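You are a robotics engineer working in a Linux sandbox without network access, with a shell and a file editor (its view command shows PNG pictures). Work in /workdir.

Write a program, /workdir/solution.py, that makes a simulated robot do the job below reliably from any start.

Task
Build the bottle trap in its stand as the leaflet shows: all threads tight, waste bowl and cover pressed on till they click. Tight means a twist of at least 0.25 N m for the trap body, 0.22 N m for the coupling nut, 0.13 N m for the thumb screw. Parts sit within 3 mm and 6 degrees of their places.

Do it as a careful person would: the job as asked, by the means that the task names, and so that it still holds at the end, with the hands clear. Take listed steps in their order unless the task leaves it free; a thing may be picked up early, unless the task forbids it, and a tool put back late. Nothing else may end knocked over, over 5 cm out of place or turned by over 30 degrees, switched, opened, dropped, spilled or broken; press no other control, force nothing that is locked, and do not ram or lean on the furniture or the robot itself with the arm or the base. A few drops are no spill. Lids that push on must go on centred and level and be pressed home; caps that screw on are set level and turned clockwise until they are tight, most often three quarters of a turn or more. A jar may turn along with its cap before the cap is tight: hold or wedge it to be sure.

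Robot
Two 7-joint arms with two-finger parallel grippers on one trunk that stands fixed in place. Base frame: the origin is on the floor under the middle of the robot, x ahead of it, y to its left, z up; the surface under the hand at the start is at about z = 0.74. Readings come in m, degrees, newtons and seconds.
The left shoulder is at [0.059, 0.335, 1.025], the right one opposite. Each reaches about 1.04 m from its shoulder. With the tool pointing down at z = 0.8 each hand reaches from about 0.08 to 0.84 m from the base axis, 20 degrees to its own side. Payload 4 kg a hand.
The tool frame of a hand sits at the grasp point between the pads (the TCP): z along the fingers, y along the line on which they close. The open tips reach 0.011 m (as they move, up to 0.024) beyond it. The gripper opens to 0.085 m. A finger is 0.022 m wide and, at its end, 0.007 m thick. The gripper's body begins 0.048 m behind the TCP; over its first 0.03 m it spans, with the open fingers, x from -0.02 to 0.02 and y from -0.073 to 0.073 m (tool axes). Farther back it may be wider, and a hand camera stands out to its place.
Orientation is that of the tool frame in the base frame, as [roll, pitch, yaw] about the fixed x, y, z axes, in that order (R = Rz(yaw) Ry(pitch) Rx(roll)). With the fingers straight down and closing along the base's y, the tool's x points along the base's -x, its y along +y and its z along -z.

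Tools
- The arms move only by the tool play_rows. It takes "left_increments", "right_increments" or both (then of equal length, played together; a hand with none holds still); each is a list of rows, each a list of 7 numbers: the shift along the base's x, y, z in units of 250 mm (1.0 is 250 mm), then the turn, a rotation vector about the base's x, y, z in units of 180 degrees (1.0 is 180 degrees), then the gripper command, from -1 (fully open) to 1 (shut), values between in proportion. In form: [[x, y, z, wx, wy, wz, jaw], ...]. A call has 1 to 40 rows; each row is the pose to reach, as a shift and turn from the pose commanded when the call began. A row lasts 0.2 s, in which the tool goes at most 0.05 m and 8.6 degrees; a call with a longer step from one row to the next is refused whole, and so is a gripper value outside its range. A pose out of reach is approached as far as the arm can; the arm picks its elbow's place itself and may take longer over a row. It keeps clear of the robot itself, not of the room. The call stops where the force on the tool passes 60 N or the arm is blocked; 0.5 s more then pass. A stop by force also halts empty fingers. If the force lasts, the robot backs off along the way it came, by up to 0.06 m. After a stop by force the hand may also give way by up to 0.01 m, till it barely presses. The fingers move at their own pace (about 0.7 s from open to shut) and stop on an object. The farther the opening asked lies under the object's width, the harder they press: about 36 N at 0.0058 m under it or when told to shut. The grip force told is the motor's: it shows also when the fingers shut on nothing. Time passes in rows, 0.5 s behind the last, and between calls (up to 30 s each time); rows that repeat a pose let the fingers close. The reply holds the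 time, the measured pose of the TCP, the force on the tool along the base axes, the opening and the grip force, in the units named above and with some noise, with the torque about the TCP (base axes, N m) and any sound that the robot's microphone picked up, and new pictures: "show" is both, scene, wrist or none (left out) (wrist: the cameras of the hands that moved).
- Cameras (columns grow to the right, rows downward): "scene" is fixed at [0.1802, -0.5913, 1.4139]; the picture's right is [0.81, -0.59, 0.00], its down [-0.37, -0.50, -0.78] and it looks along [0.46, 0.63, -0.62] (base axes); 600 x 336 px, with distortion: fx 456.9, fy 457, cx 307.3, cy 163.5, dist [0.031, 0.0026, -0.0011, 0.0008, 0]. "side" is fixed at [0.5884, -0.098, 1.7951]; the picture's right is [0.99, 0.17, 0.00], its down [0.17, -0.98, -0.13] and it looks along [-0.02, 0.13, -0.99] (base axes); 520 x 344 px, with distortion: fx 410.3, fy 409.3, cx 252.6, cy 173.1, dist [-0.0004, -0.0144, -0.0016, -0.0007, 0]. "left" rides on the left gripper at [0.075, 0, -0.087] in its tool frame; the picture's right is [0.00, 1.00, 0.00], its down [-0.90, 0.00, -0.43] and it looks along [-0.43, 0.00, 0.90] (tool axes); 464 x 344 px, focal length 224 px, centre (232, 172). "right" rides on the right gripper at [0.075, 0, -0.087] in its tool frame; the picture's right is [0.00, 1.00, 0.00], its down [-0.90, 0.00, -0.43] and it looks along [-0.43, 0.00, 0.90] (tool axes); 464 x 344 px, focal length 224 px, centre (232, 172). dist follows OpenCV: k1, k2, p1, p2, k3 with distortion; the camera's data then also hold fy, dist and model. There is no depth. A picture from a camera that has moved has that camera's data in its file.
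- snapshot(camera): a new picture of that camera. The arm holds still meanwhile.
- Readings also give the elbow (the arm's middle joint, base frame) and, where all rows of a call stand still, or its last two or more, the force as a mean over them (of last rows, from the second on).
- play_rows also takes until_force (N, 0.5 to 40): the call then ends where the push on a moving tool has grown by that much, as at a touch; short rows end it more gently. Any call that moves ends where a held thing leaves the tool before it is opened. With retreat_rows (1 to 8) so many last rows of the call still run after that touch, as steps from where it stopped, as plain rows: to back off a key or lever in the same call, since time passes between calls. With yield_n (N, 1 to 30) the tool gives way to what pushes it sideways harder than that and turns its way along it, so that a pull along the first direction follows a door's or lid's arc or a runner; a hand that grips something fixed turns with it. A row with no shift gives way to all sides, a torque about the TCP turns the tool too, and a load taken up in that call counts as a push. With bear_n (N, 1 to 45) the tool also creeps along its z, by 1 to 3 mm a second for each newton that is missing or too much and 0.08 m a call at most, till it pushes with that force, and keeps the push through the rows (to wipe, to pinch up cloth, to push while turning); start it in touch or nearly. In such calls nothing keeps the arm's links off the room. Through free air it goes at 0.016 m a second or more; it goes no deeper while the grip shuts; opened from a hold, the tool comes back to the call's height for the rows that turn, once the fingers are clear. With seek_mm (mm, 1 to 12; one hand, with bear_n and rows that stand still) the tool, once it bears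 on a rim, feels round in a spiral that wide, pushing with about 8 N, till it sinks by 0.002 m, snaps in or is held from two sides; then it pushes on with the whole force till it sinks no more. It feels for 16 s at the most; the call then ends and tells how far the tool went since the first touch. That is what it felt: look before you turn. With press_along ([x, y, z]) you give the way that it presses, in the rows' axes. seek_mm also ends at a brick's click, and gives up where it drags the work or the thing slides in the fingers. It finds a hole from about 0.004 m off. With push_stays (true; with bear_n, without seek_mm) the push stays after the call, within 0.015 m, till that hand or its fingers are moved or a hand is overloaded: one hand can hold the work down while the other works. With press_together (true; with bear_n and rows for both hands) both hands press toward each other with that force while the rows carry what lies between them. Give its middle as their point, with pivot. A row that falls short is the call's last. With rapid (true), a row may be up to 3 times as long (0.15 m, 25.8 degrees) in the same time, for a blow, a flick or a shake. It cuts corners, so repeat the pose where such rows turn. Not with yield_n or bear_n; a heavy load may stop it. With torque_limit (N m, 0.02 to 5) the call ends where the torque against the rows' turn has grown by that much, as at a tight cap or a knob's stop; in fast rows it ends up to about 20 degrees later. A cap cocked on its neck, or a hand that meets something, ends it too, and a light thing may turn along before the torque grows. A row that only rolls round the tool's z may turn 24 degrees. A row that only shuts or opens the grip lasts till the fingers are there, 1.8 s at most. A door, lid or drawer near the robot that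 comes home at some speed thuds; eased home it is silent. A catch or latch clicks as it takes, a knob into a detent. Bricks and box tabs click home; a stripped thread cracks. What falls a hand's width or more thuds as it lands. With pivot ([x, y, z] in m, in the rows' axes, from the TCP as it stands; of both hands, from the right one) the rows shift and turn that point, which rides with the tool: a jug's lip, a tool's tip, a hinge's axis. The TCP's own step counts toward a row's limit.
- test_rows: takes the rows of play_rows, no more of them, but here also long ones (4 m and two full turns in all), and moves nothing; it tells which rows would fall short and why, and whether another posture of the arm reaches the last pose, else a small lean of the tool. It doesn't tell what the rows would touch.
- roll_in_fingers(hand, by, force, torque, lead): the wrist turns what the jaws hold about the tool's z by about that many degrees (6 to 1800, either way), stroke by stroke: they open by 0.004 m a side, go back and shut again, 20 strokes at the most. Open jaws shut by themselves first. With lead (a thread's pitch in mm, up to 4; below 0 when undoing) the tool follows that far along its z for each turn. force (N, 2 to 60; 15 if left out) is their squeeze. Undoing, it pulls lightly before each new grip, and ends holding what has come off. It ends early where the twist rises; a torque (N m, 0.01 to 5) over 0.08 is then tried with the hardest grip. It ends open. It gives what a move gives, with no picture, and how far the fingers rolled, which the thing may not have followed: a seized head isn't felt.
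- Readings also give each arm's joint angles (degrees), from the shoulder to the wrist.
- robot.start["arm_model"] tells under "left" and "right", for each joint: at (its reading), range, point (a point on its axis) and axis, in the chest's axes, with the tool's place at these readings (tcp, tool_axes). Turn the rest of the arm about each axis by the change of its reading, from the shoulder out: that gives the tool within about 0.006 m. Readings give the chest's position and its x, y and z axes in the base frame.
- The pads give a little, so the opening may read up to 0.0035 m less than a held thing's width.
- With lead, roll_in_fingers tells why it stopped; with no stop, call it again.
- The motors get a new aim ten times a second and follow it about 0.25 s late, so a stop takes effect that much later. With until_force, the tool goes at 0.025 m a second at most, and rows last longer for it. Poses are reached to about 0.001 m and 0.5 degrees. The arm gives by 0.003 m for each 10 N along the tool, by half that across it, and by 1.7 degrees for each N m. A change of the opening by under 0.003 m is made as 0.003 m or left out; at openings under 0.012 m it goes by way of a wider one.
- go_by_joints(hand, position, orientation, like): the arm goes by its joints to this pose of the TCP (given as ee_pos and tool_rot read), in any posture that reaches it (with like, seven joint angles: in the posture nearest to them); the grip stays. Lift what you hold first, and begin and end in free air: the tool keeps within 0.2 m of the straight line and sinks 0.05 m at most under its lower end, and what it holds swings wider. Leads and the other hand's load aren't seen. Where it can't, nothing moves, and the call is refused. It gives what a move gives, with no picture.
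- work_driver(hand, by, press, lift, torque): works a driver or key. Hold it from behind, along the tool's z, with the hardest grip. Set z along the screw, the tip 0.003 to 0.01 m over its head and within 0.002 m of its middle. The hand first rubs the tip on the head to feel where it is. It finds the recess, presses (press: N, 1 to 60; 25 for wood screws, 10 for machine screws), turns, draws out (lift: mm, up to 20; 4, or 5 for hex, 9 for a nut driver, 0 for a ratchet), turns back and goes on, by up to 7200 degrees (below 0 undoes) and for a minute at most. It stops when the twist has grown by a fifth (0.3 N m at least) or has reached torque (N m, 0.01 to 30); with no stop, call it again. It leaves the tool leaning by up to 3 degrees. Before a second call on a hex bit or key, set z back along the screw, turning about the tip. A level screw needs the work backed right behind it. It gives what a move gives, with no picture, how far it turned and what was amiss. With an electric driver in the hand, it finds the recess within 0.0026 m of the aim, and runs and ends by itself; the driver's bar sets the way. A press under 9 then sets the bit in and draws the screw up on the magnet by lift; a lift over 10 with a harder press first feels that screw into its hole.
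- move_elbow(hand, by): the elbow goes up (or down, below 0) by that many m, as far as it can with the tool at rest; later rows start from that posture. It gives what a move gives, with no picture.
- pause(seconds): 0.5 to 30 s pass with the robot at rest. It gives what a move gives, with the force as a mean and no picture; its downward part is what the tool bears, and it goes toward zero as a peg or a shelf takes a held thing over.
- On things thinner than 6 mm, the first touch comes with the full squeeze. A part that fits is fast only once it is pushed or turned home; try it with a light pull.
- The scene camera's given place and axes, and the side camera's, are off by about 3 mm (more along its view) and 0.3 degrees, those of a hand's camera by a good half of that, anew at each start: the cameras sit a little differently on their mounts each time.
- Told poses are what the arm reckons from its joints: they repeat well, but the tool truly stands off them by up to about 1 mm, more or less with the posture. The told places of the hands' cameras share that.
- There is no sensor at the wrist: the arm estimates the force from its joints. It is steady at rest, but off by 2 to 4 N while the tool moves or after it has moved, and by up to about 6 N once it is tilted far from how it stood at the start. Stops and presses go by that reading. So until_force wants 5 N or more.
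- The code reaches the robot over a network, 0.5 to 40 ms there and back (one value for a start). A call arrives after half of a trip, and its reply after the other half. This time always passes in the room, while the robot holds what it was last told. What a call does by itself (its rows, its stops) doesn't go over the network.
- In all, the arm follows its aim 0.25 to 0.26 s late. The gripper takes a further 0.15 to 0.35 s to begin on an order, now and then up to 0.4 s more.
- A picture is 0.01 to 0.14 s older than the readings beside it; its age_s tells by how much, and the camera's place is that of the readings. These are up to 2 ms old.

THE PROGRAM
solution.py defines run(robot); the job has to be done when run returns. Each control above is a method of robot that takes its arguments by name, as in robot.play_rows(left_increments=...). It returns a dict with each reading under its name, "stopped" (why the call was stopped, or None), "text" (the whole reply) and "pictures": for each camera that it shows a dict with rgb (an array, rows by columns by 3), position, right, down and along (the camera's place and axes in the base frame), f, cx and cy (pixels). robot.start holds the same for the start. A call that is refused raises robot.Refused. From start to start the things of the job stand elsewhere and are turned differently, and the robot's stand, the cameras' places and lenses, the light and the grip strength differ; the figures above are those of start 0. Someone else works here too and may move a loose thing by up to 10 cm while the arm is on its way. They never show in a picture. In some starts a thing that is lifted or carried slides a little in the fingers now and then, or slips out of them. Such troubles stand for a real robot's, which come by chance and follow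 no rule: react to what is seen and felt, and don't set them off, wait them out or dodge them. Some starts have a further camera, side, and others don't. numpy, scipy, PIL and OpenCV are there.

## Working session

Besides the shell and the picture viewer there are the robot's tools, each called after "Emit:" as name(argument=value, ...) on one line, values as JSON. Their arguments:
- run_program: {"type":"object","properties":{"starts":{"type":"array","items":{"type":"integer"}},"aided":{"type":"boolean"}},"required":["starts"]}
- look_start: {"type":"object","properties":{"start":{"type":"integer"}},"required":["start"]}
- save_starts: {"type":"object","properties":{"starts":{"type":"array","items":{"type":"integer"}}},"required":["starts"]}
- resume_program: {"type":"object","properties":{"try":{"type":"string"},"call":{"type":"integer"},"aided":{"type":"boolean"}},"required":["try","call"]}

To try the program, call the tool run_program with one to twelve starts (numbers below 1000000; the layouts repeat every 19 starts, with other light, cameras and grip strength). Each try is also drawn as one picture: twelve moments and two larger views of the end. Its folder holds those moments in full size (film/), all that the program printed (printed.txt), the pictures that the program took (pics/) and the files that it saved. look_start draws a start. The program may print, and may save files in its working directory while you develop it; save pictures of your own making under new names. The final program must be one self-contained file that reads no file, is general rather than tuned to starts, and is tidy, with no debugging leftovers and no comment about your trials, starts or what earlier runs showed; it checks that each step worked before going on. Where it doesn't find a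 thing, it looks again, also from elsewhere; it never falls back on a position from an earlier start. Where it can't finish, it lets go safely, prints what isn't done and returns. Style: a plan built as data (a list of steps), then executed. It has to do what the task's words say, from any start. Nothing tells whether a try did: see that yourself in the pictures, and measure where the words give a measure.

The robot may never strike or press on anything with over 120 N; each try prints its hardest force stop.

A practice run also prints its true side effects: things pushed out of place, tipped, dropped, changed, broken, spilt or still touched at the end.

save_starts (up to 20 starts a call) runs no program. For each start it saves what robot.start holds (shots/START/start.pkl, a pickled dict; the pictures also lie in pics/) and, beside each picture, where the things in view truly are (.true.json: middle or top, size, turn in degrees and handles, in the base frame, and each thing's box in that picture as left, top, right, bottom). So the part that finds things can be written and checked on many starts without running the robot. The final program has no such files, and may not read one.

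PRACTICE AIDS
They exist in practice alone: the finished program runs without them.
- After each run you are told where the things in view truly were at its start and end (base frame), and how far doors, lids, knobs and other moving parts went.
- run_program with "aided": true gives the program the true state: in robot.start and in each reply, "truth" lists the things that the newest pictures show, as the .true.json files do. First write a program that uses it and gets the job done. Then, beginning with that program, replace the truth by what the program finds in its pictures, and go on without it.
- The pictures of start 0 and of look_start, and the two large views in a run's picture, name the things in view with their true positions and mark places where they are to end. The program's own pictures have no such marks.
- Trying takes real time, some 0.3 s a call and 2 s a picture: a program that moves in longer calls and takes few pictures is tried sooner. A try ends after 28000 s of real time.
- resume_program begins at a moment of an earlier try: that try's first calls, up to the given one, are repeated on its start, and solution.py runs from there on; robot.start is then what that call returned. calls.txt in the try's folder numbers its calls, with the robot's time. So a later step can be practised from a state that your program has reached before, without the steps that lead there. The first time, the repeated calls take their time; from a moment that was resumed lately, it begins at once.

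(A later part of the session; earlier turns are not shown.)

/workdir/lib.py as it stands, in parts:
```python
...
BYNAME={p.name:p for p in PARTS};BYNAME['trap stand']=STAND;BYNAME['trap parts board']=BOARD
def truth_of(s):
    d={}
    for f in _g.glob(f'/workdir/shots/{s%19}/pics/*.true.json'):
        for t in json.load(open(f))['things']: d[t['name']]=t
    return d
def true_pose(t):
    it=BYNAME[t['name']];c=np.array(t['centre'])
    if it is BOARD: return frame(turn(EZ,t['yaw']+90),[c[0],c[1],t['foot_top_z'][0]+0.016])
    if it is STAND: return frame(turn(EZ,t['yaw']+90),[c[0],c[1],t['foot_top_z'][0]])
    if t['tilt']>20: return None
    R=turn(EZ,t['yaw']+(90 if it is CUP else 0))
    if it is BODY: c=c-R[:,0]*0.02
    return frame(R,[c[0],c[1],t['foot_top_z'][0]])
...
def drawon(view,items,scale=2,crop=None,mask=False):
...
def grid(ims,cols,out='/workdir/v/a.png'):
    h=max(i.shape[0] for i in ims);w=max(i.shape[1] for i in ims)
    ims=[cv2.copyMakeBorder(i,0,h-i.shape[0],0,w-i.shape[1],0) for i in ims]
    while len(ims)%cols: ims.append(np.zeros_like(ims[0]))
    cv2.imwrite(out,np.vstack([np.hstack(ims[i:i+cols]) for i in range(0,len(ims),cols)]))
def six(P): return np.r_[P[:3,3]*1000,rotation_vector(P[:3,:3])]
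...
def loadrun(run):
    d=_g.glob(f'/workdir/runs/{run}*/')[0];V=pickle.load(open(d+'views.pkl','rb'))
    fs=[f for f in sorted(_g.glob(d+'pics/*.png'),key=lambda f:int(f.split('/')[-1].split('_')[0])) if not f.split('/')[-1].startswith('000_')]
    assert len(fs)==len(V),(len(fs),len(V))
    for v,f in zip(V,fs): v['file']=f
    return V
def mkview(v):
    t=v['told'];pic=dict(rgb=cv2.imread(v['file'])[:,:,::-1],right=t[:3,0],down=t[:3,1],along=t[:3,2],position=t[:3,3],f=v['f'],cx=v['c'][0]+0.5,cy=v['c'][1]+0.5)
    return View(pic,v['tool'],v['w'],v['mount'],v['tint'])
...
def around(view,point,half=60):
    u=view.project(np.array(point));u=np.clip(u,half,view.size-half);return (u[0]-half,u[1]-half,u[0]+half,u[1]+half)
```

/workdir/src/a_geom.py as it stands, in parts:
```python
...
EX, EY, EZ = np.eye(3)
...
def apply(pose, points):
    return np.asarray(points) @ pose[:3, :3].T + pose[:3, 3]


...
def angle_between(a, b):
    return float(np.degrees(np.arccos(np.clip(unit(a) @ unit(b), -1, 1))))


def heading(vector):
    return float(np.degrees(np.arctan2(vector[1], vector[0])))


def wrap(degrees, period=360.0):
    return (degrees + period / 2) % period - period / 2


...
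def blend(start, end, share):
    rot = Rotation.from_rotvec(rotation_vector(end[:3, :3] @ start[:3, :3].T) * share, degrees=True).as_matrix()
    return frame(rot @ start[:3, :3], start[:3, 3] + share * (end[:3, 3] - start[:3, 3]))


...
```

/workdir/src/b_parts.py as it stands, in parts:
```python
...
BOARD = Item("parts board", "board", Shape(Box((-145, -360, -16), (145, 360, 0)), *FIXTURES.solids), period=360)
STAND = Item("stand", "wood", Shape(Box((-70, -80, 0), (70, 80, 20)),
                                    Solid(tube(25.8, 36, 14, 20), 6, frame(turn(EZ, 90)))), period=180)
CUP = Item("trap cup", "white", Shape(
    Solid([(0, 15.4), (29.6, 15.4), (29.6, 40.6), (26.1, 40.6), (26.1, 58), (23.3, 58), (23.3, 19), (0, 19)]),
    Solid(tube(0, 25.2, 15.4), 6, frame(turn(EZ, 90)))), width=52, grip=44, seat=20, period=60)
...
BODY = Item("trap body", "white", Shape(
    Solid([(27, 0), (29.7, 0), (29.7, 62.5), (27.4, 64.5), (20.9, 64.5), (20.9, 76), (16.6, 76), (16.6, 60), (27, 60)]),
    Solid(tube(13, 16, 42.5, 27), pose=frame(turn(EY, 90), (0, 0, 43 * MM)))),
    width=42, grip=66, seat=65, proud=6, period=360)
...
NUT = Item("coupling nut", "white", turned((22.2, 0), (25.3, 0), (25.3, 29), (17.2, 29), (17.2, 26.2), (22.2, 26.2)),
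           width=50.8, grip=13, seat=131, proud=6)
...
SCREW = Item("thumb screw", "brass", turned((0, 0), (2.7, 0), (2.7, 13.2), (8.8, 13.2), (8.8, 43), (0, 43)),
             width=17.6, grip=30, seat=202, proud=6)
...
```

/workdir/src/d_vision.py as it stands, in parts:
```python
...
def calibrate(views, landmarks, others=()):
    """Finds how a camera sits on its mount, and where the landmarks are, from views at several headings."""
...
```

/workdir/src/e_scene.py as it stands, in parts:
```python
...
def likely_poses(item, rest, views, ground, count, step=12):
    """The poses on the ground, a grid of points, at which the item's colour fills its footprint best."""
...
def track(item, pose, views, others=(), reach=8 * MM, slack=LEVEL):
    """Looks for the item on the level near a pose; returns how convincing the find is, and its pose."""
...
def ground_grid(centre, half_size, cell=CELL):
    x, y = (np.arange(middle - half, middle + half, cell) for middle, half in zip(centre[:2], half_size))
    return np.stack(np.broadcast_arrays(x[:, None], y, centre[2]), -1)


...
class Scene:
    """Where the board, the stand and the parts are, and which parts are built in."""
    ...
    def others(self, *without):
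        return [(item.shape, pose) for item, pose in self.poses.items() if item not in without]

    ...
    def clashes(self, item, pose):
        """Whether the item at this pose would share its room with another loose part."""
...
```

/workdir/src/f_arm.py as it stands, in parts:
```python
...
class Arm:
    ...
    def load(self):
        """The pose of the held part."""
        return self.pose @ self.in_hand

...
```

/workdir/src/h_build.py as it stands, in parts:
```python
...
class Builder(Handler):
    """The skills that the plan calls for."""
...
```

Emit:
run_program(starts=[10,11,12,13,14,15,16,17,18], aided=true)

```text
start 10: the program ran to its end; ended at 127 s after 52 calls; force stops 0; side effects: none; picture: runs/046_start10/film.png
truly, at the start (base frame, m): trap cup middle [0.517, 0.127, 0.785], turned -2.0 degrees; hair sieve middle [0.601, 0.181, 0.78], turned -90.0 degrees; cup seal middle [0.691, 0.181, 0.765], turned -90.0 degrees; dip pipe middle [0.601, 0.271, 0.819], turned -90.0 degrees; pipe washer middle [0.511, 0.271, 0.766], turned -90.0 degrees; slip ring middle [0.511, 0.356, 0.765], turned -90.0 degrees; waste gasket middle [0.601, -0.079, 0.765], turned -90.0 degrees; fibre washer middle [0.691, -0.079, 0.765], turned -90.0 degrees; waste strainer middle [0.505, -0.223, 0.765], turned 92.0 degrees; trap body middle [0.715, 0.309, 0.781], turned 63.0 degrees; coupling nut middle [0.577, 0.384, 0.77], turned 5.0 degrees; waste bowl middle [0.511, -0.079, 0.78], turned -90.0 degrees; thumb screw middle [0.606, -0.271, 0.765], turned 38.0 degrees; waste cover middle [0.723, -0.255, 0.765], turned 38.0 degrees; trap parts board middle [0.596, 0.051, 0.759], turned -90.0 degrees; trap stand middle [0.636, 0.051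, 0.773], turned -90.0 degrees
truly, at the end (base frame, m): trap cup middle [0.517, 0.127, 0.785], turned -2.0 degrees; hair sieve middle [0.601, 0.181, 0.78], turned -90.0 degrees; cup seal middle [0.691, 0.181, 0.765], turned -90.0 degrees; dip pipe middle [0.601, 0.271, 0.819], turned -90.0 degrees; pipe washer middle [0.511, 0.271, 0.766], turned -90.0 degrees; slip ring middle [0.511, 0.356, 0.765], turned -90.0 degrees; waste gasket middle [0.601, -0.079, 0.765], turned -90.0 degrees; fibre washer middle [0.691, -0.079, 0.765], turned -90.0 degrees; waste strainer middle [0.505, -0.223, 0.765], turned 92.0 degrees; trap body middle [0.715, 0.309, 0.781], turned 63.0 degrees; coupling nut middle [0.577, 0.384, 0.77], turned 5.0 degrees; waste bowl middle [0.511, -0.079, 0.78], turned -90.0 degrees; thumb screw middle [0.608, -0.269, 0.765], turned 63.0 degrees; waste cover middle [0.723, -0.255, 0.765], turned 38.0 degrees; brown mailer left front ear middle [0.47, -0.511, 0.741], turned to -0.0 degrees (shut 90.0, open 0.0); brown mailer left inner wall middle [0.559, -0.433, 0.741], turned to 0.0 degrees (shut 90.0, open 0.0)
truly, parts that move: brown mailer left front ear turns from 90 (shut) to 0 (open) degrees: -0 at the start, -0 to -0 on the way, -0 at the end; brown mailer left wall top turns from 90 (shut) to 0 (open) degrees: 0 at the start, 0 to 0 on the way, 0 at the end; brown mailer left inner wall turns from 90 (shut) to 0 (open) degrees: 0 at the start, 0 to 0 on the way, 0 at the end
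The bottle trap is built.

start 11: the program ran to its end; ended at 122 s after 50 calls; force stops 0; side effects: none; picture: runs/046_start11/film.png
truly, at the start (base frame, m): trap cup middle [0.511, 0.081, 0.785], turned -90.0 degrees; hair sieve middle [0.513, -0.009, 0.78], turned 91.0 degrees; cup seal middle [0.691, 0.081, 0.765], turned -90.0 degrees; dip pipe middle [0.719, 0.259, 0.819], turned -106.0 degrees; pipe washer middle [0.511, 0.171, 0.766], turned -90.0 degrees; slip ring middle [0.511, 0.256, 0.765], turned -90.0 degrees; waste gasket middle [0.601, -0.179, 0.765], turned -90.0 degrees; fibre washer middle [0.691, -0.179, 0.765], turned -90.0 degrees; waste strainer middle [0.514, -0.335, 0.765], turned -65.0 degrees; trap body middle [0.695, 0.187, 0.781], turned 175.0 degrees; coupling nut middle [0.587, 0.249, 0.77], turned -57.0 degrees; waste bowl middle [0.696, -0.363, 0.78], turned -54.0 degrees; thumb screw middle [0.637, -0.235, 0.765], turned 30.0 degrees; waste cover middle [0.691, -0.269, 0.765], turned -90.0 degrees; trap parts board middle [0.596, -0.049, 0.759], turned -90.0 degrees; trap stand middle [0.636, -0.049, 0.773], turned -90.0 degrees
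truly, at the end (base frame, m): trap cup middle [0.511, 0.081, 0.785], turned -90.0 degrees; hair sieve middle [0.513, -0.009, 0.78], turned 91.0 degrees; cup seal middle [0.691, 0.081, 0.765], turned -90.0 degrees; dip pipe middle [0.719, 0.259, 0.819], turned -106.0 degrees; pipe washer middle [0.511, 0.171, 0.766], turned -90.0 degrees; slip ring middle [0.511, 0.256, 0.765], turned -90.0 degrees; waste gasket middle [0.601, -0.179, 0.765], turned -90.0 degrees; fibre washer middle [0.691, -0.179, 0.765], turned -90.0 degrees; waste strainer middle [0.514, -0.335, 0.765], turned -65.0 degrees; trap body middle [0.695, 0.187, 0.781], turned 175.0 degrees; coupling nut middle [0.587, 0.249, 0.77], turned -57.0 degrees; waste bowl middle [0.696, -0.363, 0.78], turned -54.0 degrees; thumb screw middle [0.639, -0.237, 0.765], turned -49.0 degrees; waste cover middle [0.691, -0.269, 0.765], turned -90.0 degrees; brown mailer left front ear middle [0.47, -0.611, 0.741], turned to -0.0 degrees (shut 90.0, open 0.0); brown mailer left inner wall middle [0.559, -0.533, 0.741], turned to 0.0 degrees (shut 90.0, open 0.0)
truly, parts that move: brown mailer left inner wall turns from 90 (shut) to 0 (open) degrees: 0 at the start, 0 to 0 on the way, 0 at the end; brown mailer left front ear turns from 90 (shut) to 0 (open) degrees: -0 at the start, -0 to -0 on the way, -0 at the end
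The bottle trap is built.

start 12: the program ran to its end; ended at 126 s after 54 calls; force stops 0; side effects: none; picture: runs/046_start12/film.png
truly, at the start (base frame, m): trap cup middle [0.462, 0.019, 0.785], turned -7.0 degrees; hair sieve middle [0.544, 0.178, 0.78], turned 141.0 degrees; cup seal middle [0.641, 0.131, 0.765], turned -90.0 degrees; dip pipe middle [0.546, 0.275, 0.819], turned 95.0 degrees; pipe washer middle [0.461, 0.221, 0.766], turned -90.0 degrees; slip ring middle [0.461, 0.306, 0.765], turned -90.0 degrees; waste gasket middle [0.551, -0.129, 0.765], turned -90.0 degrees; fibre washer middle [0.641, -0.129, 0.765], turned -90.0 degrees; waste strainer middle [0.459, -0.14, 0.765], turned -69.0 degrees; trap body middle [0.641, 0.241, 0.794], turned 90.0 degrees; coupling nut middle [0.577, 0.351, 0.77], turned 151.0 degrees; waste bowl middle [0.555, -0.309, 0.78], turned -48.0 degrees; thumb screw middle [0.461, -0.277, 0.765], turned -174.0 degrees; waste cover middle [0.676, -0.279, 0.765], turned -78.0 degrees; trap stand middle [0.586, 0.001, 0.773], turned -90.0 degrees; trap parts board middle [0.546, 0.001, 0.759], turned -90.0 degrees
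truly, at the end (base frame, m): trap cup middle [0.462, 0.019, 0.785], turned -7.0 degrees; hair sieve middle [0.544, 0.178, 0.78], turned 141.0 degrees; cup seal middle [0.641, 0.131, 0.765], turned -90.0 degrees; dip pipe middle [0.546, 0.275, 0.819], turned 95.0 degrees; pipe washer middle [0.461, 0.221, 0.766], turned -90.0 degrees; slip ring middle [0.461, 0.306, 0.765], turned -90.0 degrees; waste gasket middle [0.551, -0.129, 0.765], turned -90.0 degrees; fibre washer middle [0.641, -0.129, 0.765], turned -90.0 degrees; waste strainer middle [0.459, -0.14, 0.765], turned -69.0 degrees; trap body middle [0.641, 0.241, 0.794], turned 90.0 degrees; coupling nut middle [0.577, 0.351, 0.77], turned 151.0 degrees; waste bowl middle [0.555, -0.309, 0.78], turned -48.0 degrees; thumb screw middle [0.46, -0.274, 0.765], turned 97.0 degrees; waste cover middle [0.676, -0.279, 0.765], turned -78.0 degrees; brown mailer left front ear middle [0.419, -0.561, 0.741], turned to -0.0 degrees (shut 90.0, open 0.0); brown mailer left inner wall middle [0.508, -0.483, 0.741], turned to 0.0 degrees (shut 90.0, open 0.0)
truly, parts that move: brown mailer left inner wall turns from 90 (shut) to 0 (open) degrees: 0 at the start, 0 to 0 on the way, 0 at the end; brown mailer left front ear turns from 90 (shut) to 0 (open) degrees: -0 at the start, -0 to -0 on the way, -0 at the end
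The bottle trap is built.

start 13: the program ran to its end; ended at 118 s after 48 calls; force stops 0; side effects: none; picture: runs/046_start13/film.png
truly, at the start (base frame, m): trap cup middle [0.535, 0.136, 0.785], turned -71.0 degrees; hair sieve middle [0.479, -0.103, 0.78], turned 95.0 degrees; cup seal middle [0.641, 0.131, 0.765], turned -90.0 degrees; dip pipe middle [0.539, 0.261, 0.819], turned -54.0 degrees; pipe washer middle [0.461, 0.221, 0.766], turned -90.0 degrees; slip ring middle [0.461, 0.306, 0.765], turned -90.0 degrees; waste gasket middle [0.551, -0.129, 0.765], turned -90.0 degrees; fibre washer middle [0.641, -0.129, 0.765], turned -90.0 degrees; waste strainer middle [0.461, -0.219, 0.765], turned -90.0 degrees; trap body middle [0.648, 0.245, 0.781], turned -43.0 degrees; coupling nut middle [0.459, 0.01, 0.77], turned -56.0 degrees; waste bowl middle [0.488, -0.313, 0.78], turned 171.0 degrees; thumb screw middle [0.632, -0.282, 0.765], turned -109.0 degrees; waste cover middle [0.641, -0.219, 0.765], turned -90.0 degrees; trap stand middle [0.586, 0.001, 0.773], turned -90.0 degrees; trap parts board middle [0.546, 0.001, 0.759], turned -90.0 degrees
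truly, at the end (base frame, m): trap cup middle [0.535, 0.136, 0.785], turned -71.0 degrees; hair sieve middle [0.479, -0.103, 0.78], turned 95.0 degrees; cup seal middle [0.641, 0.131, 0.765], turned -90.0 degrees; dip pipe middle [0.539, 0.261, 0.819], turned -54.0 degrees; pipe washer middle [0.461, 0.221, 0.766], turned -90.0 degrees; slip ring middle [0.461, 0.306, 0.765], turned -90.0 degrees; waste gasket middle [0.551, -0.129, 0.765], turned -90.0 degrees; fibre washer middle [0.641, -0.129, 0.765], turned -90.0 degrees; waste strainer middle [0.461, -0.219, 0.765], turned -90.0 degrees; trap body middle [0.648, 0.245, 0.781], turned -43.0 degrees; coupling nut middle [0.459, 0.01, 0.77], turned -56.0 degrees; waste bowl middle [0.488, -0.313, 0.78], turned 171.0 degrees; thumb screw middle [0.63, -0.282, 0.765], turned 173.0 degrees; waste cover middle [0.641, -0.219, 0.765], turned -90.0 degrees; brown mailer left front ear middle [0.419, -0.561, 0.741], turned to -0.0 degrees (shut 90.0, open 0.0); brown mailer left inner wall middle [0.508, -0.483, 0.741], turned to 0.0 degrees (shut 90.0, open 0.0)
truly, parts that move: brown mailer left inner wall turns from 90 (shut) to 0 (open) degrees: 0 at the start, 0 to 0 on the way, 0 at the end; brown mailer left front ear turns from 90 (shut) to 0 (open) degrees: -0 at the start, -0 to -0 on the way, -0 at the end
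The bottle trap is built.

start 14: the program ran to its end; ended at 120 s after 49 calls; force stops 0; side effects: none; picture: runs/046_start14/film.png
truly, at the start (base frame, m): trap cup middle [0.454, 0.097, 0.785], turned -19.0 degrees; hair sieve middle [0.551, 0.131, 0.78], turned -90.0 degrees; cup seal middle [0.641, 0.131, 0.765], turned -90.0 degrees; dip pipe middle [0.619, 0.227, 0.819], turned 167.0 degrees; pipe washer middle [0.461, 0.221, 0.766], turned -90.0 degrees; slip ring middle [0.461, 0.306, 0.765], turned -90.0 degrees; waste gasket middle [0.551, -0.129, 0.765], turned -90.0 degrees; fibre washer middle [0.641, -0.129, 0.765], turned -90.0 degrees; waste strainer middle [0.675, -0.225, 0.765], turned -99.0 degrees; trap body middle [0.682, 0.349, 0.777], turned 21.0 degrees; coupling nut middle [0.557, 0.347, 0.77], turned 91.0 degrees; waste bowl middle [0.461, -0.129, 0.78], turned -90.0 degrees; thumb screw middle [0.491, -0.285, 0.765], turned -33.0 degrees; waste cover middle [0.559, -0.315, 0.765], turned 27.0 degrees; trap stand middle [0.586, 0.001, 0.773], turned -90.0 degrees; trap parts board middle [0.546, 0.001, 0.759], turned -90.0 degrees
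truly, at the end (base frame, m): trap cup middle [0.454, 0.097, 0.785], turned -19.0 degrees; hair sieve middle [0.551, 0.131, 0.78], turned -90.0 degrees; cup seal middle [0.641, 0.131, 0.765], turned -90.0 degrees; dip pipe middle [0.619, 0.227, 0.819], turned 167.0 degrees; pipe washer middle [0.461, 0.221, 0.766], turned -90.0 degrees; slip ring middle [0.461, 0.306, 0.765], turned -90.0 degrees; waste gasket middle [0.551, -0.129, 0.765], turned -90.0 degrees; fibre washer middle [0.641, -0.129, 0.765], turned -90.0 degrees; waste strainer middle [0.675, -0.225, 0.765], turned -99.0 degrees; trap body middle [0.682, 0.349, 0.777], turned 21.0 degrees; coupling nut middle [0.557, 0.347, 0.77], turned 91.0 degrees; waste bowl middle [0.461, -0.129, 0.78], turned -90.0 degrees; thumb screw middle [0.494, -0.287, 0.765], turned -35.0 degrees; waste cover middle [0.559, -0.315, 0.765], turned 27.0 degrees; brown mailer left front ear middle [0.419, -0.561, 0.741], turned to -0.0 degrees (shut 90.0, open 0.0); brown mailer left inner wall middle [0.508, -0.483, 0.741], turned to 0.0 degrees (shut 90.0, open 0.0)
truly, parts that move: brown mailer left inner wall turns from 90 (shut) to 0 (open) degrees: 0 at the start, 0 to 0 on the way, 0 at the end; brown mailer left front ear turns from 90 (shut) to 0 (open) degrees: -0 at the start, -0 to -0 on the way, -0 at the end
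The bottle trap is built.

start 15: the program ran to its end; ended at 128 s after 51 calls; force stops 0; side effects: none; picture: runs/046_start15/film.png
truly, at the start (base frame, m): trap cup middle [0.461, 0.081, 0.785], turned -90.0 degrees; hair sieve middle [0.545, 0.116, 0.78], turned -60.0 degrees; cup seal middle [0.641, 0.081, 0.765], turned -90.0 degrees; dip pipe middle [0.454, -0.037, 0.819], turned 178.0 degrees; pipe washer middle [0.461, 0.171, 0.766], turned -90.0 degrees; slip ring middle [0.461, 0.256, 0.765], turned -90.0 degrees; waste gasket middle [0.551, -0.179, 0.765], turned -90.0 degrees; fibre washer middle [0.641, -0.179, 0.765], turned -90.0 degrees; waste strainer middle [0.49, -0.359, 0.765], turned -153.0 degrees; trap body middle [0.644, 0.208, 0.781], turned 67.0 degrees; coupling nut middle [0.551, 0.256, 0.77], turned -90.0 degrees; waste bowl middle [0.458, -0.138, 0.78], turned -27.0 degrees; thumb screw middle [0.517, -0.292, 0.765], turned 56.0 degrees; waste cover middle [0.624, -0.317, 0.765], turned -123.0 degrees; trap stand middle [0.586, -0.049, 0.773], turned -90.0 degrees; trap parts board middle [0.546, -0.049, 0.759], turned -90.0 degrees
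truly, at the end (base frame, m): trap cup middle [0.461, 0.081, 0.785], turned -90.0 degrees; hair sieve middle [0.545, 0.116, 0.78], turned -60.0 degrees; cup seal middle [0.641, 0.081, 0.765], turned -90.0 degrees; dip pipe middle [0.454, -0.037, 0.819], turned 178.0 degrees; pipe washer middle [0.461, 0.171, 0.766], turned -90.0 degrees; slip ring middle [0.461, 0.256, 0.765], turned -90.0 degrees; waste gasket middle [0.551, -0.179, 0.765], turned -90.0 degrees; fibre washer middle [0.641, -0.179, 0.765], turned -90.0 degrees; waste strainer middle [0.49, -0.359, 0.765], turned -153.0 degrees; trap body middle [0.644, 0.208, 0.781], turned 67.0 degrees; coupling nut middle [0.551, 0.256, 0.77], turned -90.0 degrees; waste bowl middle [0.458, -0.138, 0.78], turned -27.0 degrees; thumb screw middle [0.516, -0.289, 0.765], turned 104.0 degrees; waste cover middle [0.624, -0.317, 0.765], turned -123.0 degrees; brown mailer left inner wall middle [0.508, -0.533, 0.741], turned to 0.0 degrees (shut 90.0, open 0.0); cup divider middle [0.593, 0.584, 0.806], turned -90.0 degrees
truly, parts that move: brown mailer left inner wall turns from 90 (shut) to 0 (open) degrees: 0 at the start, 0 to 0 on the way, 0 at the end; brown mailer left front ear turns from 90 (shut) to 0 (open) degrees: -0 at the start, -0 to -0 on the way, -0 at the end
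The bottle trap is built.

start 16: the program ran to its end; ended at 123 s after 49 calls; force stops 0; side effects: none; picture: runs/046_start16/film.png
truly, at the start (base frame, m): trap cup middle [0.461, 0.181, 0.785], turned -90.0 degrees; hair sieve middle [0.551, 0.181, 0.78], turned -90.0 degrees; cup seal middle [0.641, 0.181, 0.765], turned -90.0 degrees; dip pipe middle [0.632, 0.396, 0.819], turned 87.0 degrees; pipe washer middle [0.461, 0.271, 0.766], turned -90.0 degrees; slip ring middle [0.461, 0.356, 0.765], turned -90.0 degrees; waste gasket middle [0.551, -0.079, 0.765], turned -90.0 degrees; fibre washer middle [0.641, -0.079, 0.765], turned -90.0 degrees; waste strainer middle [0.458, 0.028, 0.765], turned -60.0 degrees; trap body middle [0.667, 0.309, 0.779], turned 4.0 degrees; coupling nut middle [0.571, 0.4, 0.77], turned -3.0 degrees; waste bowl middle [0.482, -0.252, 0.78], turned 30.0 degrees; thumb screw middle [0.458, -0.182, 0.765], turned 78.0 degrees; waste cover middle [0.678, -0.196, 0.765], turned 42.0 degrees; trap stand middle [0.586, 0.051, 0.773], turned -90.0 degrees; trap parts board middle [0.546, 0.051, 0.759], turned -90.0 degrees
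truly, at the end (base frame, m): trap cup middle [0.461, 0.181, 0.785], turned -90.0 degrees; hair sieve middle [0.551, 0.181, 0.78], turned -90.0 degrees; cup seal middle [0.641, 0.181, 0.765], turned -90.0 degrees; dip pipe middle [0.632, 0.396, 0.819], turned 87.0 degrees; pipe washer middle [0.461, 0.271, 0.766], turned -90.0 degrees; slip ring middle [0.461, 0.356, 0.765], turned -90.0 degrees; waste gasket middle [0.551, -0.079, 0.765], turned -90.0 degrees; fibre washer middle [0.641, -0.079, 0.765], turned -90.0 degrees; waste strainer middle [0.458, 0.028, 0.765], turned -60.0 degrees; trap body middle [0.667, 0.309, 0.779], turned 4.0 degrees; coupling nut middle [0.571, 0.4, 0.77], turned -3.0 degrees; waste bowl middle [0.482, -0.252, 0.78], turned 30.0 degrees; thumb screw middle [0.459, -0.18, 0.765], turned 71.0 degrees; waste cover middle [0.678, -0.196, 0.765], turned 42.0 degrees; brown mailer left front ear middle [0.419, -0.511, 0.741], turned to -0.0 degrees (shut 90.0, open 0.0); brown mailer left inner wall middle [0.508, -0.433, 0.741], turned to 0.0 degrees (shut 90.0, open 0.0)
truly, parts that move: brown mailer left front ear turns from 90 (shut) to 0 (open) degrees: -0 at the start, -0 to -0 on the way, -0 at the end; brown mailer left inner wall turns from 90 (shut) to 0 (open) degrees: 0 at the start, 0 to 0 on the way, 0 at the end; brown mailer left wall top turns from 90 (shut) to 0 (open) degrees: 0 at the start, 0 to 0 on the way, 0 at the end
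The bottle trap is built.

start 17: the program ran to its end; ended at 115 s after 47 calls; force stops 0; side effects: none; picture: runs/046_start17/film.png
truly, at the start (base frame, m): trap cup middle [0.461, 0.081, 0.785], turned -90.0 degrees; hair sieve middle [0.454, -0.027, 0.78], turned -120.0 degrees; cup seal middle [0.641, 0.081, 0.765], turned -90.0 degrees; dip pipe middle [0.551, 0.171, 0.819], turned -90.0 degrees; pipe washer middle [0.461, 0.171, 0.766], turned -90.0 degrees; slip ring middle [0.461, 0.256, 0.765], turned -90.0 degrees; waste gasket middle [0.551, -0.179, 0.765], turned -90.0 degrees; fibre washer middle [0.641, -0.179, 0.765], turned -90.0 degrees; waste strainer middle [0.461, -0.269, 0.765], turned -90.0 degrees; trap body middle [0.693, 0.248, 0.776], turned -43.0 degrees; coupling nut middle [0.563, 0.089, 0.77], turned -140.0 degrees; waste bowl middle [0.548, -0.264, 0.78], turned -31.0 degrees; thumb screw middle [0.6, -0.353, 0.765], turned -27.0 degrees; waste cover middle [0.67, -0.287, 0.765], turned 8.0 degrees; trap stand middle [0.586, -0.049, 0.773], turned -90.0 degrees; trap parts board middle [0.546, -0.049, 0.759], turned -90.0 degrees
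truly, at the end (base frame, m): trap cup middle [0.461, 0.081, 0.785], turned -90.0 degrees; hair sieve middle [0.454, -0.027, 0.78], turned -120.0 degrees; cup seal middle [0.641, 0.081, 0.765], turned -90.0 degrees; dip pipe middle [0.551, 0.171, 0.819], turned -90.0 degrees; pipe washer middle [0.461, 0.171, 0.766], turned -90.0 degrees; slip ring middle [0.461, 0.256, 0.765], turned -90.0 degrees; waste gasket middle [0.551, -0.179, 0.765], turned -90.0 degrees; fibre washer middle [0.641, -0.179, 0.765], turned -90.0 degrees; waste strainer middle [0.461, -0.269, 0.765], turned -90.0 degrees; trap body middle [0.693, 0.248, 0.776], turned -43.0 degrees; coupling nut middle [0.563, 0.089, 0.77], turned -140.0 degrees; waste bowl middle [0.548, -0.264, 0.78], turned -31.0 degrees; thumb screw middle [0.602, -0.354, 0.765], turned -25.0 degrees; waste cover middle [0.67, -0.287, 0.765], turned 8.0 degrees; brown mailer left inner wall middle [0.508, -0.533, 0.741], turned to 0.0 degrees (shut 90.0, open 0.0); brown mailer left front ear middle [0.419, -0.611, 0.741], turned to -0.0 degrees (shut 90.0, open 0.0)
truly, parts that move: brown mailer left inner wall turns from 90 (shut) to 0 (open) degrees: 0 at the start, 0 to 0 on the way, 0 at the end; brown mailer left front ear turns from 90 (shut) to 0 (open) degrees: -0 at the start, -0 to -0 on the way, -0 at the end
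The bottle trap is built.

start 18: the program ran to its end; ended at 124 s after 50 calls; force stops 0; side effects: none; picture: runs/046_start18/film.png
truly, at the start (base frame, m): trap cup middle [0.455, 0.065, 0.785], turned 151.0 degrees; hair sieve middle [0.537, 0.108, 0.78], turned 76.0 degrees; cup seal middle [0.641, 0.081, 0.765], turned -90.0 degrees; dip pipe middle [0.528, 0.193, 0.819], turned -95.0 degrees; pipe washer middle [0.461, 0.171, 0.766], turned -90.0 degrees; slip ring middle [0.461, 0.256, 0.765], turned -90.0 degrees; waste gasket middle [0.551, -0.179, 0.765], turned -90.0 degrees; fibre washer middle [0.641, -0.179, 0.765], turned -90.0 degrees; waste strainer middle [0.461, -0.269, 0.765], turned -90.0 degrees; trap body middle [0.64, 0.192, 0.781], turned -126.0 degrees; coupling nut middle [0.611, 0.299, 0.77], turned -55.0 degrees; waste bowl middle [0.452, -0.057, 0.78], turned 79.0 degrees; thumb screw middle [0.456, -0.2, 0.765], turned 23.0 degrees; waste cover middle [0.55, -0.327, 0.765], turned 69.0 degrees; trap stand middle [0.586, -0.049, 0.773], turned -90.0 degrees; trap parts board middle [0.546, -0.049, 0.759], turned -90.0 degrees
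truly, at the end (base frame, m): trap cup middle [0.455, 0.065, 0.785], turned 151.0 degrees; hair sieve middle [0.537, 0.108, 0.78], turned 76.0 degrees; cup seal middle [0.641, 0.081, 0.765], turned -90.0 degrees; dip pipe middle [0.528, 0.193, 0.819], turned -95.0 degrees; pipe washer middle [0.461, 0.171, 0.766], turned -90.0 degrees; slip ring middle [0.461, 0.256, 0.765], turned -90.0 degrees; waste gasket middle [0.551, -0.179, 0.765], turned -90.0 degrees; fibre washer middle [0.641, -0.179, 0.765], turned -90.0 degrees; waste strainer middle [0.461, -0.269, 0.765], turned -90.0 degrees; trap body middle [0.64, 0.192, 0.781], turned -126.0 degrees; coupling nut middle [0.611, 0.299, 0.77], turned -55.0 degrees; waste bowl middle [0.452, -0.057, 0.78], turned 79.0 degrees; thumb screw middle [0.456, -0.197, 0.765], turned 93.0 degrees; waste cover middle [0.55, -0.327, 0.765], turned 69.0 degrees; cup divider middle [0.593, 0.584, 0.806], turned -90.0 degrees; brown mailer left inner wall middle [0.508, -0.533, 0.741], turned to 0.0 degrees (shut 90.0, open 0.0)
truly, parts that move: brown mailer left inner wall turns from 90 (shut) to 0 (open) degrees: 0 at the start, 0 to 0 on the way, 0 at the end; brown mailer left front ear turns from 90 (shut) to 0 (open) degrees: -0 at the start, -0 to -0 on the way, -0 at the end
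The bottle trap is built.
```

```bash
cd /workdir; cat >> lib.py <<'E'
def rundir(s): return _g.glob(f'/workdir/runs/04[56]_start{s}/')[0]
class FakeRobot:
    def __init__(s,start): s.start=start
def load_scene(s):
    D=pickle.load(open(rundir(s)+'scene.pkl','rb'))
    b=Builder(FakeRobot(D['start']));sc=Scene(D['board'],D['stand']);sc.backdrop=D['backdrop']
    sc.poses={BYNAME[n]:p for n,p in D['poses'].items()};sc.scores={BYNAME[n]:p for n,p in D['scores'].items()};b.scene=sc
    return b
E
cat > t8.py <<'E'
from lib import *
for s in range(19):
    b=load_scene(s);T=truth_of(s);sc=b.scene;out=[]
    for it,p in sc.poses.items():
        t=T[it.name];c=apply(p,it.shape.middle) ;e=(c-np.array(t['centre']))*1000
        tilt=angle_between(p[:3,2],EZ)
        if np.abs(e[:2]).max()>2.5 or abs(tilt-t['tilt'])>6 or sc.scores[it]<0.5: out.append((it.name,np.round(e,1).tolist(),round(tilt),t['tilt'],round(sc.scores[it],2)))
    cy=wrap(heading(sc.poses[CUP][:3,0])-T['trap cup']['yaw']-90,60)
    p=sc.poses[BODY];q=sc.poses[SCREW]
    print(s,'cupyaw %.1f'%cy,'| body ax',np.round(p[:3,2],2),'out',np.round(p[:3,0],2),'| screw ax',np.round(q[:3,2],2),out)
E
python3 t8.py
```

```text
0 cupyaw -0.7 | body ax [ 0. -0.  1.] out [-0.  1.  0.] | screw ax [1.   0.05 0.03] []
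1 cupyaw -22.2 | body ax [ 0. -0.  1.] out [-0.05  1.    0.  ] | screw ax [-0.18 -0.98 -0.01] [('hair sieve', [-2.0, -3.5, 0.6], 0, 0, np.float64(0.73)), ('pipe washer', [-3.2, -0.2, -6.4], 0, 0, np.float64(0.65)), ('cup seal', [2.0, -3.3, -6.5], 0, 0, np.float64(0.49))]
2 cupyaw -26.3 | body ax [-0.02 -1.   -0.03] out [ 0.98 -0.01 -0.2 ] | screw ax [-0.95 -0.32  0.06] [('thumb screw', [-0.3, -3.1, 1.1], 87, 90, np.float64(0.63)), ('cup seal', [-1.1, -2.2, 0.2], 0, 0, np.float64(0.47))]
3 cupyaw -8.3 | body ax [-1.    0.04 -0.01] out [-0.04 -0.98 -0.18] | screw ax [0.78 0.62 0.03] [('trap cup', [-0.2, -2.5, 0.2], 0, 0, np.float64(0.77))]
4 cupyaw 6.0 | body ax [ 0.98 -0.2  -0.03] out [ 0.19  0.96 -0.21] | screw ax [-0.63  0.78  0.03] [('trap body', [-3.5, 0.9, 1.1], 91, 90, np.float64(0.79)), ('coupling nut', [-3.3, 1.0, 0.6], 0, 0, np.float64(0.75)), ('pipe washer', [-3.0, 0.5, 1.0], 0, 0, np.float64(0.69)), ('slip ring', [-3.2, 1.0, 0.9], 0, 0, np.float64(0.67))]
5 cupyaw 1.2 | body ax [-0.02  1.    0.  ] out [-0.97 -0.02  0.26] | screw ax [-0.74 -0.67  0.02] [('cup seal', [0.9, 1.5, 0.3], 0, 0, np.float64(0.49))]
6 cupyaw -0.6 | body ax [-0.64 -0.77 -0.02] out [ 0.74 -0.61 -0.28] | screw ax [-0.55  0.83  0.07] [('cup seal', [-1.6, -0.5, 0.2], 0, 0, np.float64(0.47))]
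7 cupyaw -30.0 | body ax [0. 0. 1.] out [-0.01  1.   -0.  ] | screw ax [ 0.79  0.61 -0.  ] []
8 cupyaw 1.0 | body ax [-0.96  0.28 -0.01] out [-0.28 -0.94 -0.19] | screw ax [ 0.16 -0.99  0.03] [('trap body', [3.1, -0.7, 1.5], 91, 90, np.float64(0.78)), ('cup seal', [2.5, -0.9, 0.7], 0, 0, np.float64(0.56))]
9 cupyaw 6.7 | body ax [0. 0. 1.] out [-0.  1. -0.] | screw ax [0.42 0.91 0.02] []
10 cupyaw 0.3 | body ax [ 0.9  -0.44 -0.02] out [ 0.42  0.88 -0.21] | screw ax [-0.88  0.47  0.02] [('trap cup', [-2.8, 1.7, 0.3], 0, 0, np.float64(0.74)), ('trap body', [-3.1, 1.2, 1.8], 91, 90, np.float64(0.74)), ('pipe washer', [-2.6, 2.3, 0.7], 0, 0, np.float64(0.68)), ('slip ring', [-1.9, 2.8, 0.9], 0, 0, np.float64(0.62)), ('cup seal', [-2.0, 1.1, 0.3], 0, 0, np.float64(0.47))]
11 cupyaw 26.7 | body ax [ 0.08  1.   -0.01] out [-0.97  0.07 -0.23] | screw ax [-0.76 -0.64  0.04] [('cup seal', [1.2, 1.0, 0.3], 0, 0, np.float64(0.49))]
12 cupyaw -0.0 | body ax [0. 0. 1.] out [-0.01  1.   -0.  ] | screw ax [ 0.99  0.13 -0.  ] [('coupling nut', [105.4, -633.0, -2.2], 89, 0, np.float64(0.42))]
13 cupyaw -6.3 | body ax [-0.67 -0.74 -0.01] out [ 0.73 -0.66 -0.19] | screw ax [ 0.14  0.99 -0.04] [('cup seal', [0.1, -0.9, 0.3], 0, 0, np.float64(0.45))]
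14 cupyaw 6.6 | body ax [ 0.36 -0.93 -0.02] out [ 0.85  0.34 -0.41] | screw ax [-0.57 -0.82  0.07] []
15 cupyaw -18.9 | body ax [ 0.92 -0.38 -0.02] out [ 0.37  0.9  -0.21] | screw ax [-0.97 -0.23  0.05] [('cup seal', [2.6, 0.0, 0.8], 0, 0, np.float64(0.57))]
16 cupyaw -0.3 | body ax [ 0.07 -1.   -0.02] out [ 0.95  0.08 -0.3 ] | screw ax [ 0.95 -0.33 -0.03] [('trap body', [-1.2, 2.9, 1.5], 91, 90, np.float64(0.76)), ('cup seal', [-1.0, 1.1, 0.2], 0, 0, np.float64(0.49)), ('coupling nut', [112.3, -598.0, -1.9], 97, 0, np.float64(0.38))]
17 cupyaw -1.2 | body ax [0.69 0.72 0.03] out [ 0.1  -0.05 -0.99] | screw ax [0.42 0.91 0.01] [('trap body', [-2.9, 22.0, -9.1], 88, 90, np.float64(0.58))]
18 cupyaw 1.0 | body ax [-0.83  0.56  0.  ] out [-0.55 -0.81 -0.21] | screw ax [-1.   -0.06  0.05] [('cup seal', [2.0, -1.6, 0.2], 0, 0, np.float64(0.46))]
```

```bash
cd /workdir; cat >> lib.py <<'E'
def survey_views(run):
    V=loadrun(run)[:10];views={'left':[],'right':[]}
    for v in V: views[v['side']].append(mkview({**v,'mount':np.eye(4),'tint':None}))
    return V,views
def recal(run):
    V,views=survey_views(run);board,stand=V[-1]['board'],V[-1]['stand'];board,stand=V[2]['board'],V[2]['stand'];found=[];mounts={}
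    for side in views:
        mounts[side],poses=calibrate(views[side],[(BOARD.shape,board),(STAND.shape,stand)]);found.append(poses)
    board,stand=(blend(*pair,0.5) for pair in zip(*found))
    return V,views,mounts,found,Scene(board,stand)
def runof(s): return rundir(s).split('/')[-2]
E
cat > t9.py <<'E'
from lib import *
import sys
for s in range(19):
    V,views,mounts,found,sc=recal(runof(s)+'/../'+runof(s) if 0 else runof(s)) if 0 else recal(runof(s)+'/.'[:0])
    T=truth_of(s);tb,ts=true_pose(T['trap parts board']),true_pose(T['trap stand'])
    print(s,*[ '%s mount %s board %s stand %s |'%(side[0],np.round(six(mounts[side]),1),np.round(six(f[0])-six(tb),1)[[0,1,2,5]],np.round(six(f[1])-six(ts),1)[[0,1,5]]) for side,f in zip(views,found)])
E
sed -i "s#d=_g.glob(f'/workdir/runs/{run}\*/')\[0\]#d=(_g.glob(f'/workdir/runs/{run}/')+_g.glob(f'/workdir/runs/{run}*/'))[0]#" lib.py; grep -n "def loadrun" -A2 lib.py; time python3 t9.py
```

```text
40:def loadrun(run):
41-    d=(_g.glob(f'/workdir/runs/{run}/')+_g.glob(f'/workdir/runs/{run}*/'))[0];V=pickle.load(open(d+'views.pkl','rb'))
42-    fs=[f for f in sorted(_g.glob(d+'pics/*.png'),key=lambda f:int(f.split('/')[-1].split('_')[0])) if not f.split('/')[-1].startswith('000_')]
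0 l mount [ 0.3 -0.6 -3.5 -0.  -0.1 -0. ] board [ 0.6 -0.5 -0.  -0.2] stand [ 0.9 -1.2 -0.1] | r mount [ 2.1  0.4 -2.4 -0.4 -0.   0. ] board [ 0.7 -0.2 -0.  -0.1] stand [ 0.8  0.4 -0.1] |
1 l mount [ 0.9 -0.1 -1.4 -0.3  0.2  0.1] board [-2.8 -3.   0.1 -0.3] stand [-2.3 -3.6 -0.2] | r mount [-0.5  1.4 -2.8 -0.1  0.   0. ] board [-0.6 -6.3 -0.1  0.1] stand [-0.4  1.1  0. ] |
2 l mount [-0.7  0.6 -0.2 -0.1 -0.1 -0. ] board [-1.6 -1.8 -0.2 -0.1] stand [-1.5 -2.4 -0. ] | r mount [-0.4  1.4  0.1 -0.  -0.1 -0. ] board [-0.9  0.3 -0.1  0.3] stand [-0.7  0.9  0.2] |
3 l mount [ 0.8  1.3 -2.2 -0.1  0.2  0. ] board [ 0.3 -2.2 -0.1  0.1] stand [ 0.4 -2.7  0.2] | r mount [-0.6  2.6 -3.7 -0.1  0.1 -0. ] board [-0.8 -6.2 -0.   0. ] stand [-0.5  1.2 -0. ] |
4 l mount [-0.6  0.4 -0.7 -0.  -0.  -0. ] board [-2.   0.7  0.   0.2] stand [-1.6  0.2  0.3] | r mount [-0.2 -0.5 -3.9 -0.2 -0.  -0. ] board [-0.7  0.3 -0.   0.2] stand [-0.4  1.1  0.2] |Traceback (most recent call last):
  File "/workdir/t9.py", line 5, in <module>
    T=truth_of(s);tb,ts=true_pose(T['trap parts board']),true_pose(T['trap stand'])
                                                                   ~^^^^^^^^^^^^^^
KeyError: 'trap stand'

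real	0m42.552s
user	0m40.711s
sys	0m1.958s
```

```bash
cd /workdir; cat > t9.py <<'E'
from lib import *
ims=[]
for s,it in ((12,NUT),(16,NUT),(17,BODY)):
    V,views,mounts,found,sc=recal(runof(s));T=truth_of(s);b=load_scene(s)
    vs=views['left'];c=np.array(T[it.name]['centre'])
    P=true_pose(T[it.name])
    if P is not None:
        print(s,'true score',track(it,P,vs,b.scene.others(it))[0],b.scene.clashes(it,P),[np.round(p[:2,3],3) for p in likely_poses(it,np.eye(4),vs+views['right'],ground_grid(b.scene.board[:3,3],(0.26,0.48)),6)])
    for v in vs[1:]:
        ims.append(drawon(v,[(it.shape,b.scene.poses[it])],2.4,around(v,c,60)))
grid(ims,4)
E
python3 t9.py
```

```text
12 true score 0.7486580390213461 False [array([ 0.677, -0.28 ]), array([ 0.457, -0.14 ]), array([ 0.555, -0.312]), array([0.461, 0.022]), array([0.577, 0.35 ]), array([0.631, 0.216])]
16 true score 0.7998760483068699 False [array([ 0.677, -0.196]), array([0.455, 0.028]), array([0.569, 0.4  ]), array([0.647, 0.294]), array([0.465, 0.184]), array([ 0.479, -0.254])]
```

View /workdir/v/a.png

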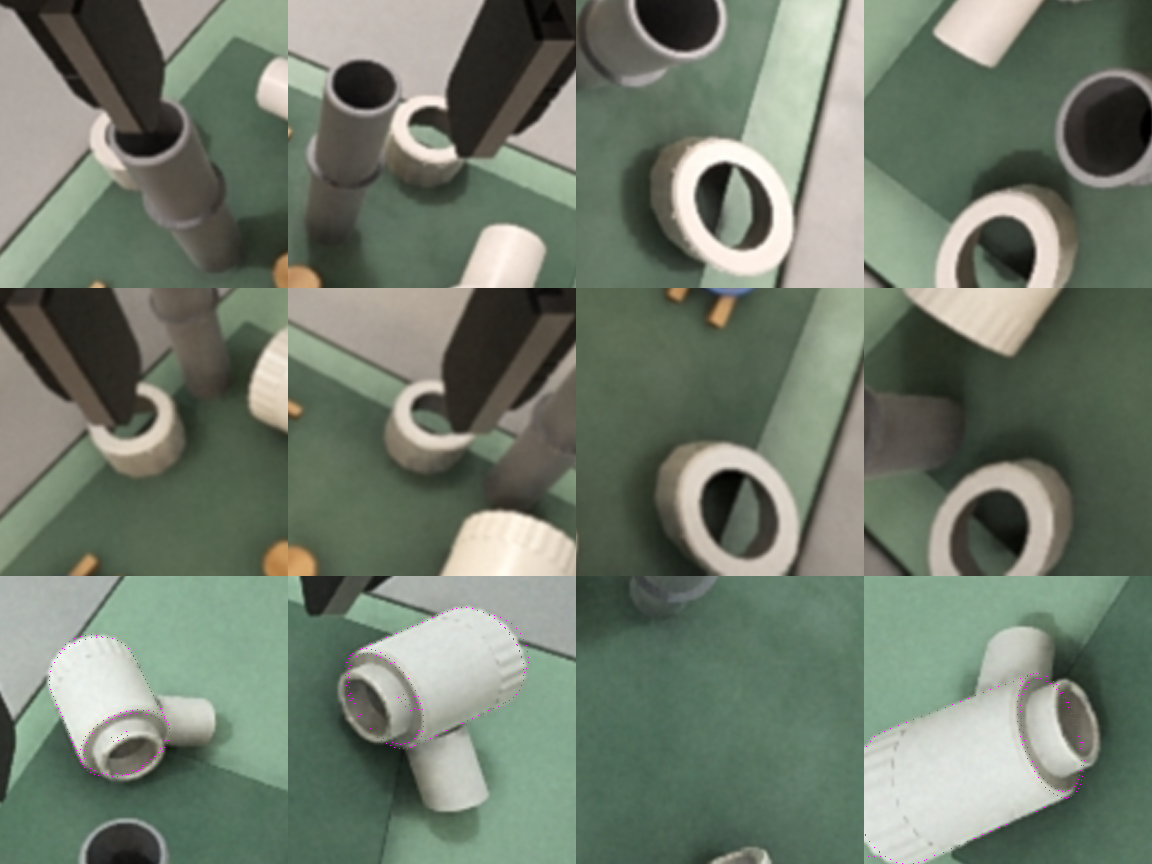

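```bash
cd /workdir; cat > t9.py <<'E'
from lib import *
ims=[]
for s in (1,7,11):
    V,views=survey_views(runof(s));T=truth_of(s);b=load_scene(s);P=b.scene.poses[CUP]
    for v in views['left'][1:]:
        ims.append(drawon(v,[],3,around(v,apply(P,CUP.shape.middle),45)))
V=loadrun('044_start3')
for v in V[10:]:
    if len(ims)<16 and (v['held']=='trap cup' or 'trap cup' in v['poses'] and np.linalg.norm((v['poses']['trap cup']-v['tool'])[:2,3])<0.02):
        w=mkview(v);P=v['tool']@v['in_hand'] if v['held'] else v['poses']['trap cup'];ims.append(drawon(w,[],1.5,around(w,apply(P,CUP.shape.middle),90)))
grid(ims,4)
E
python3 t9.py
```

```text
(no output)
```

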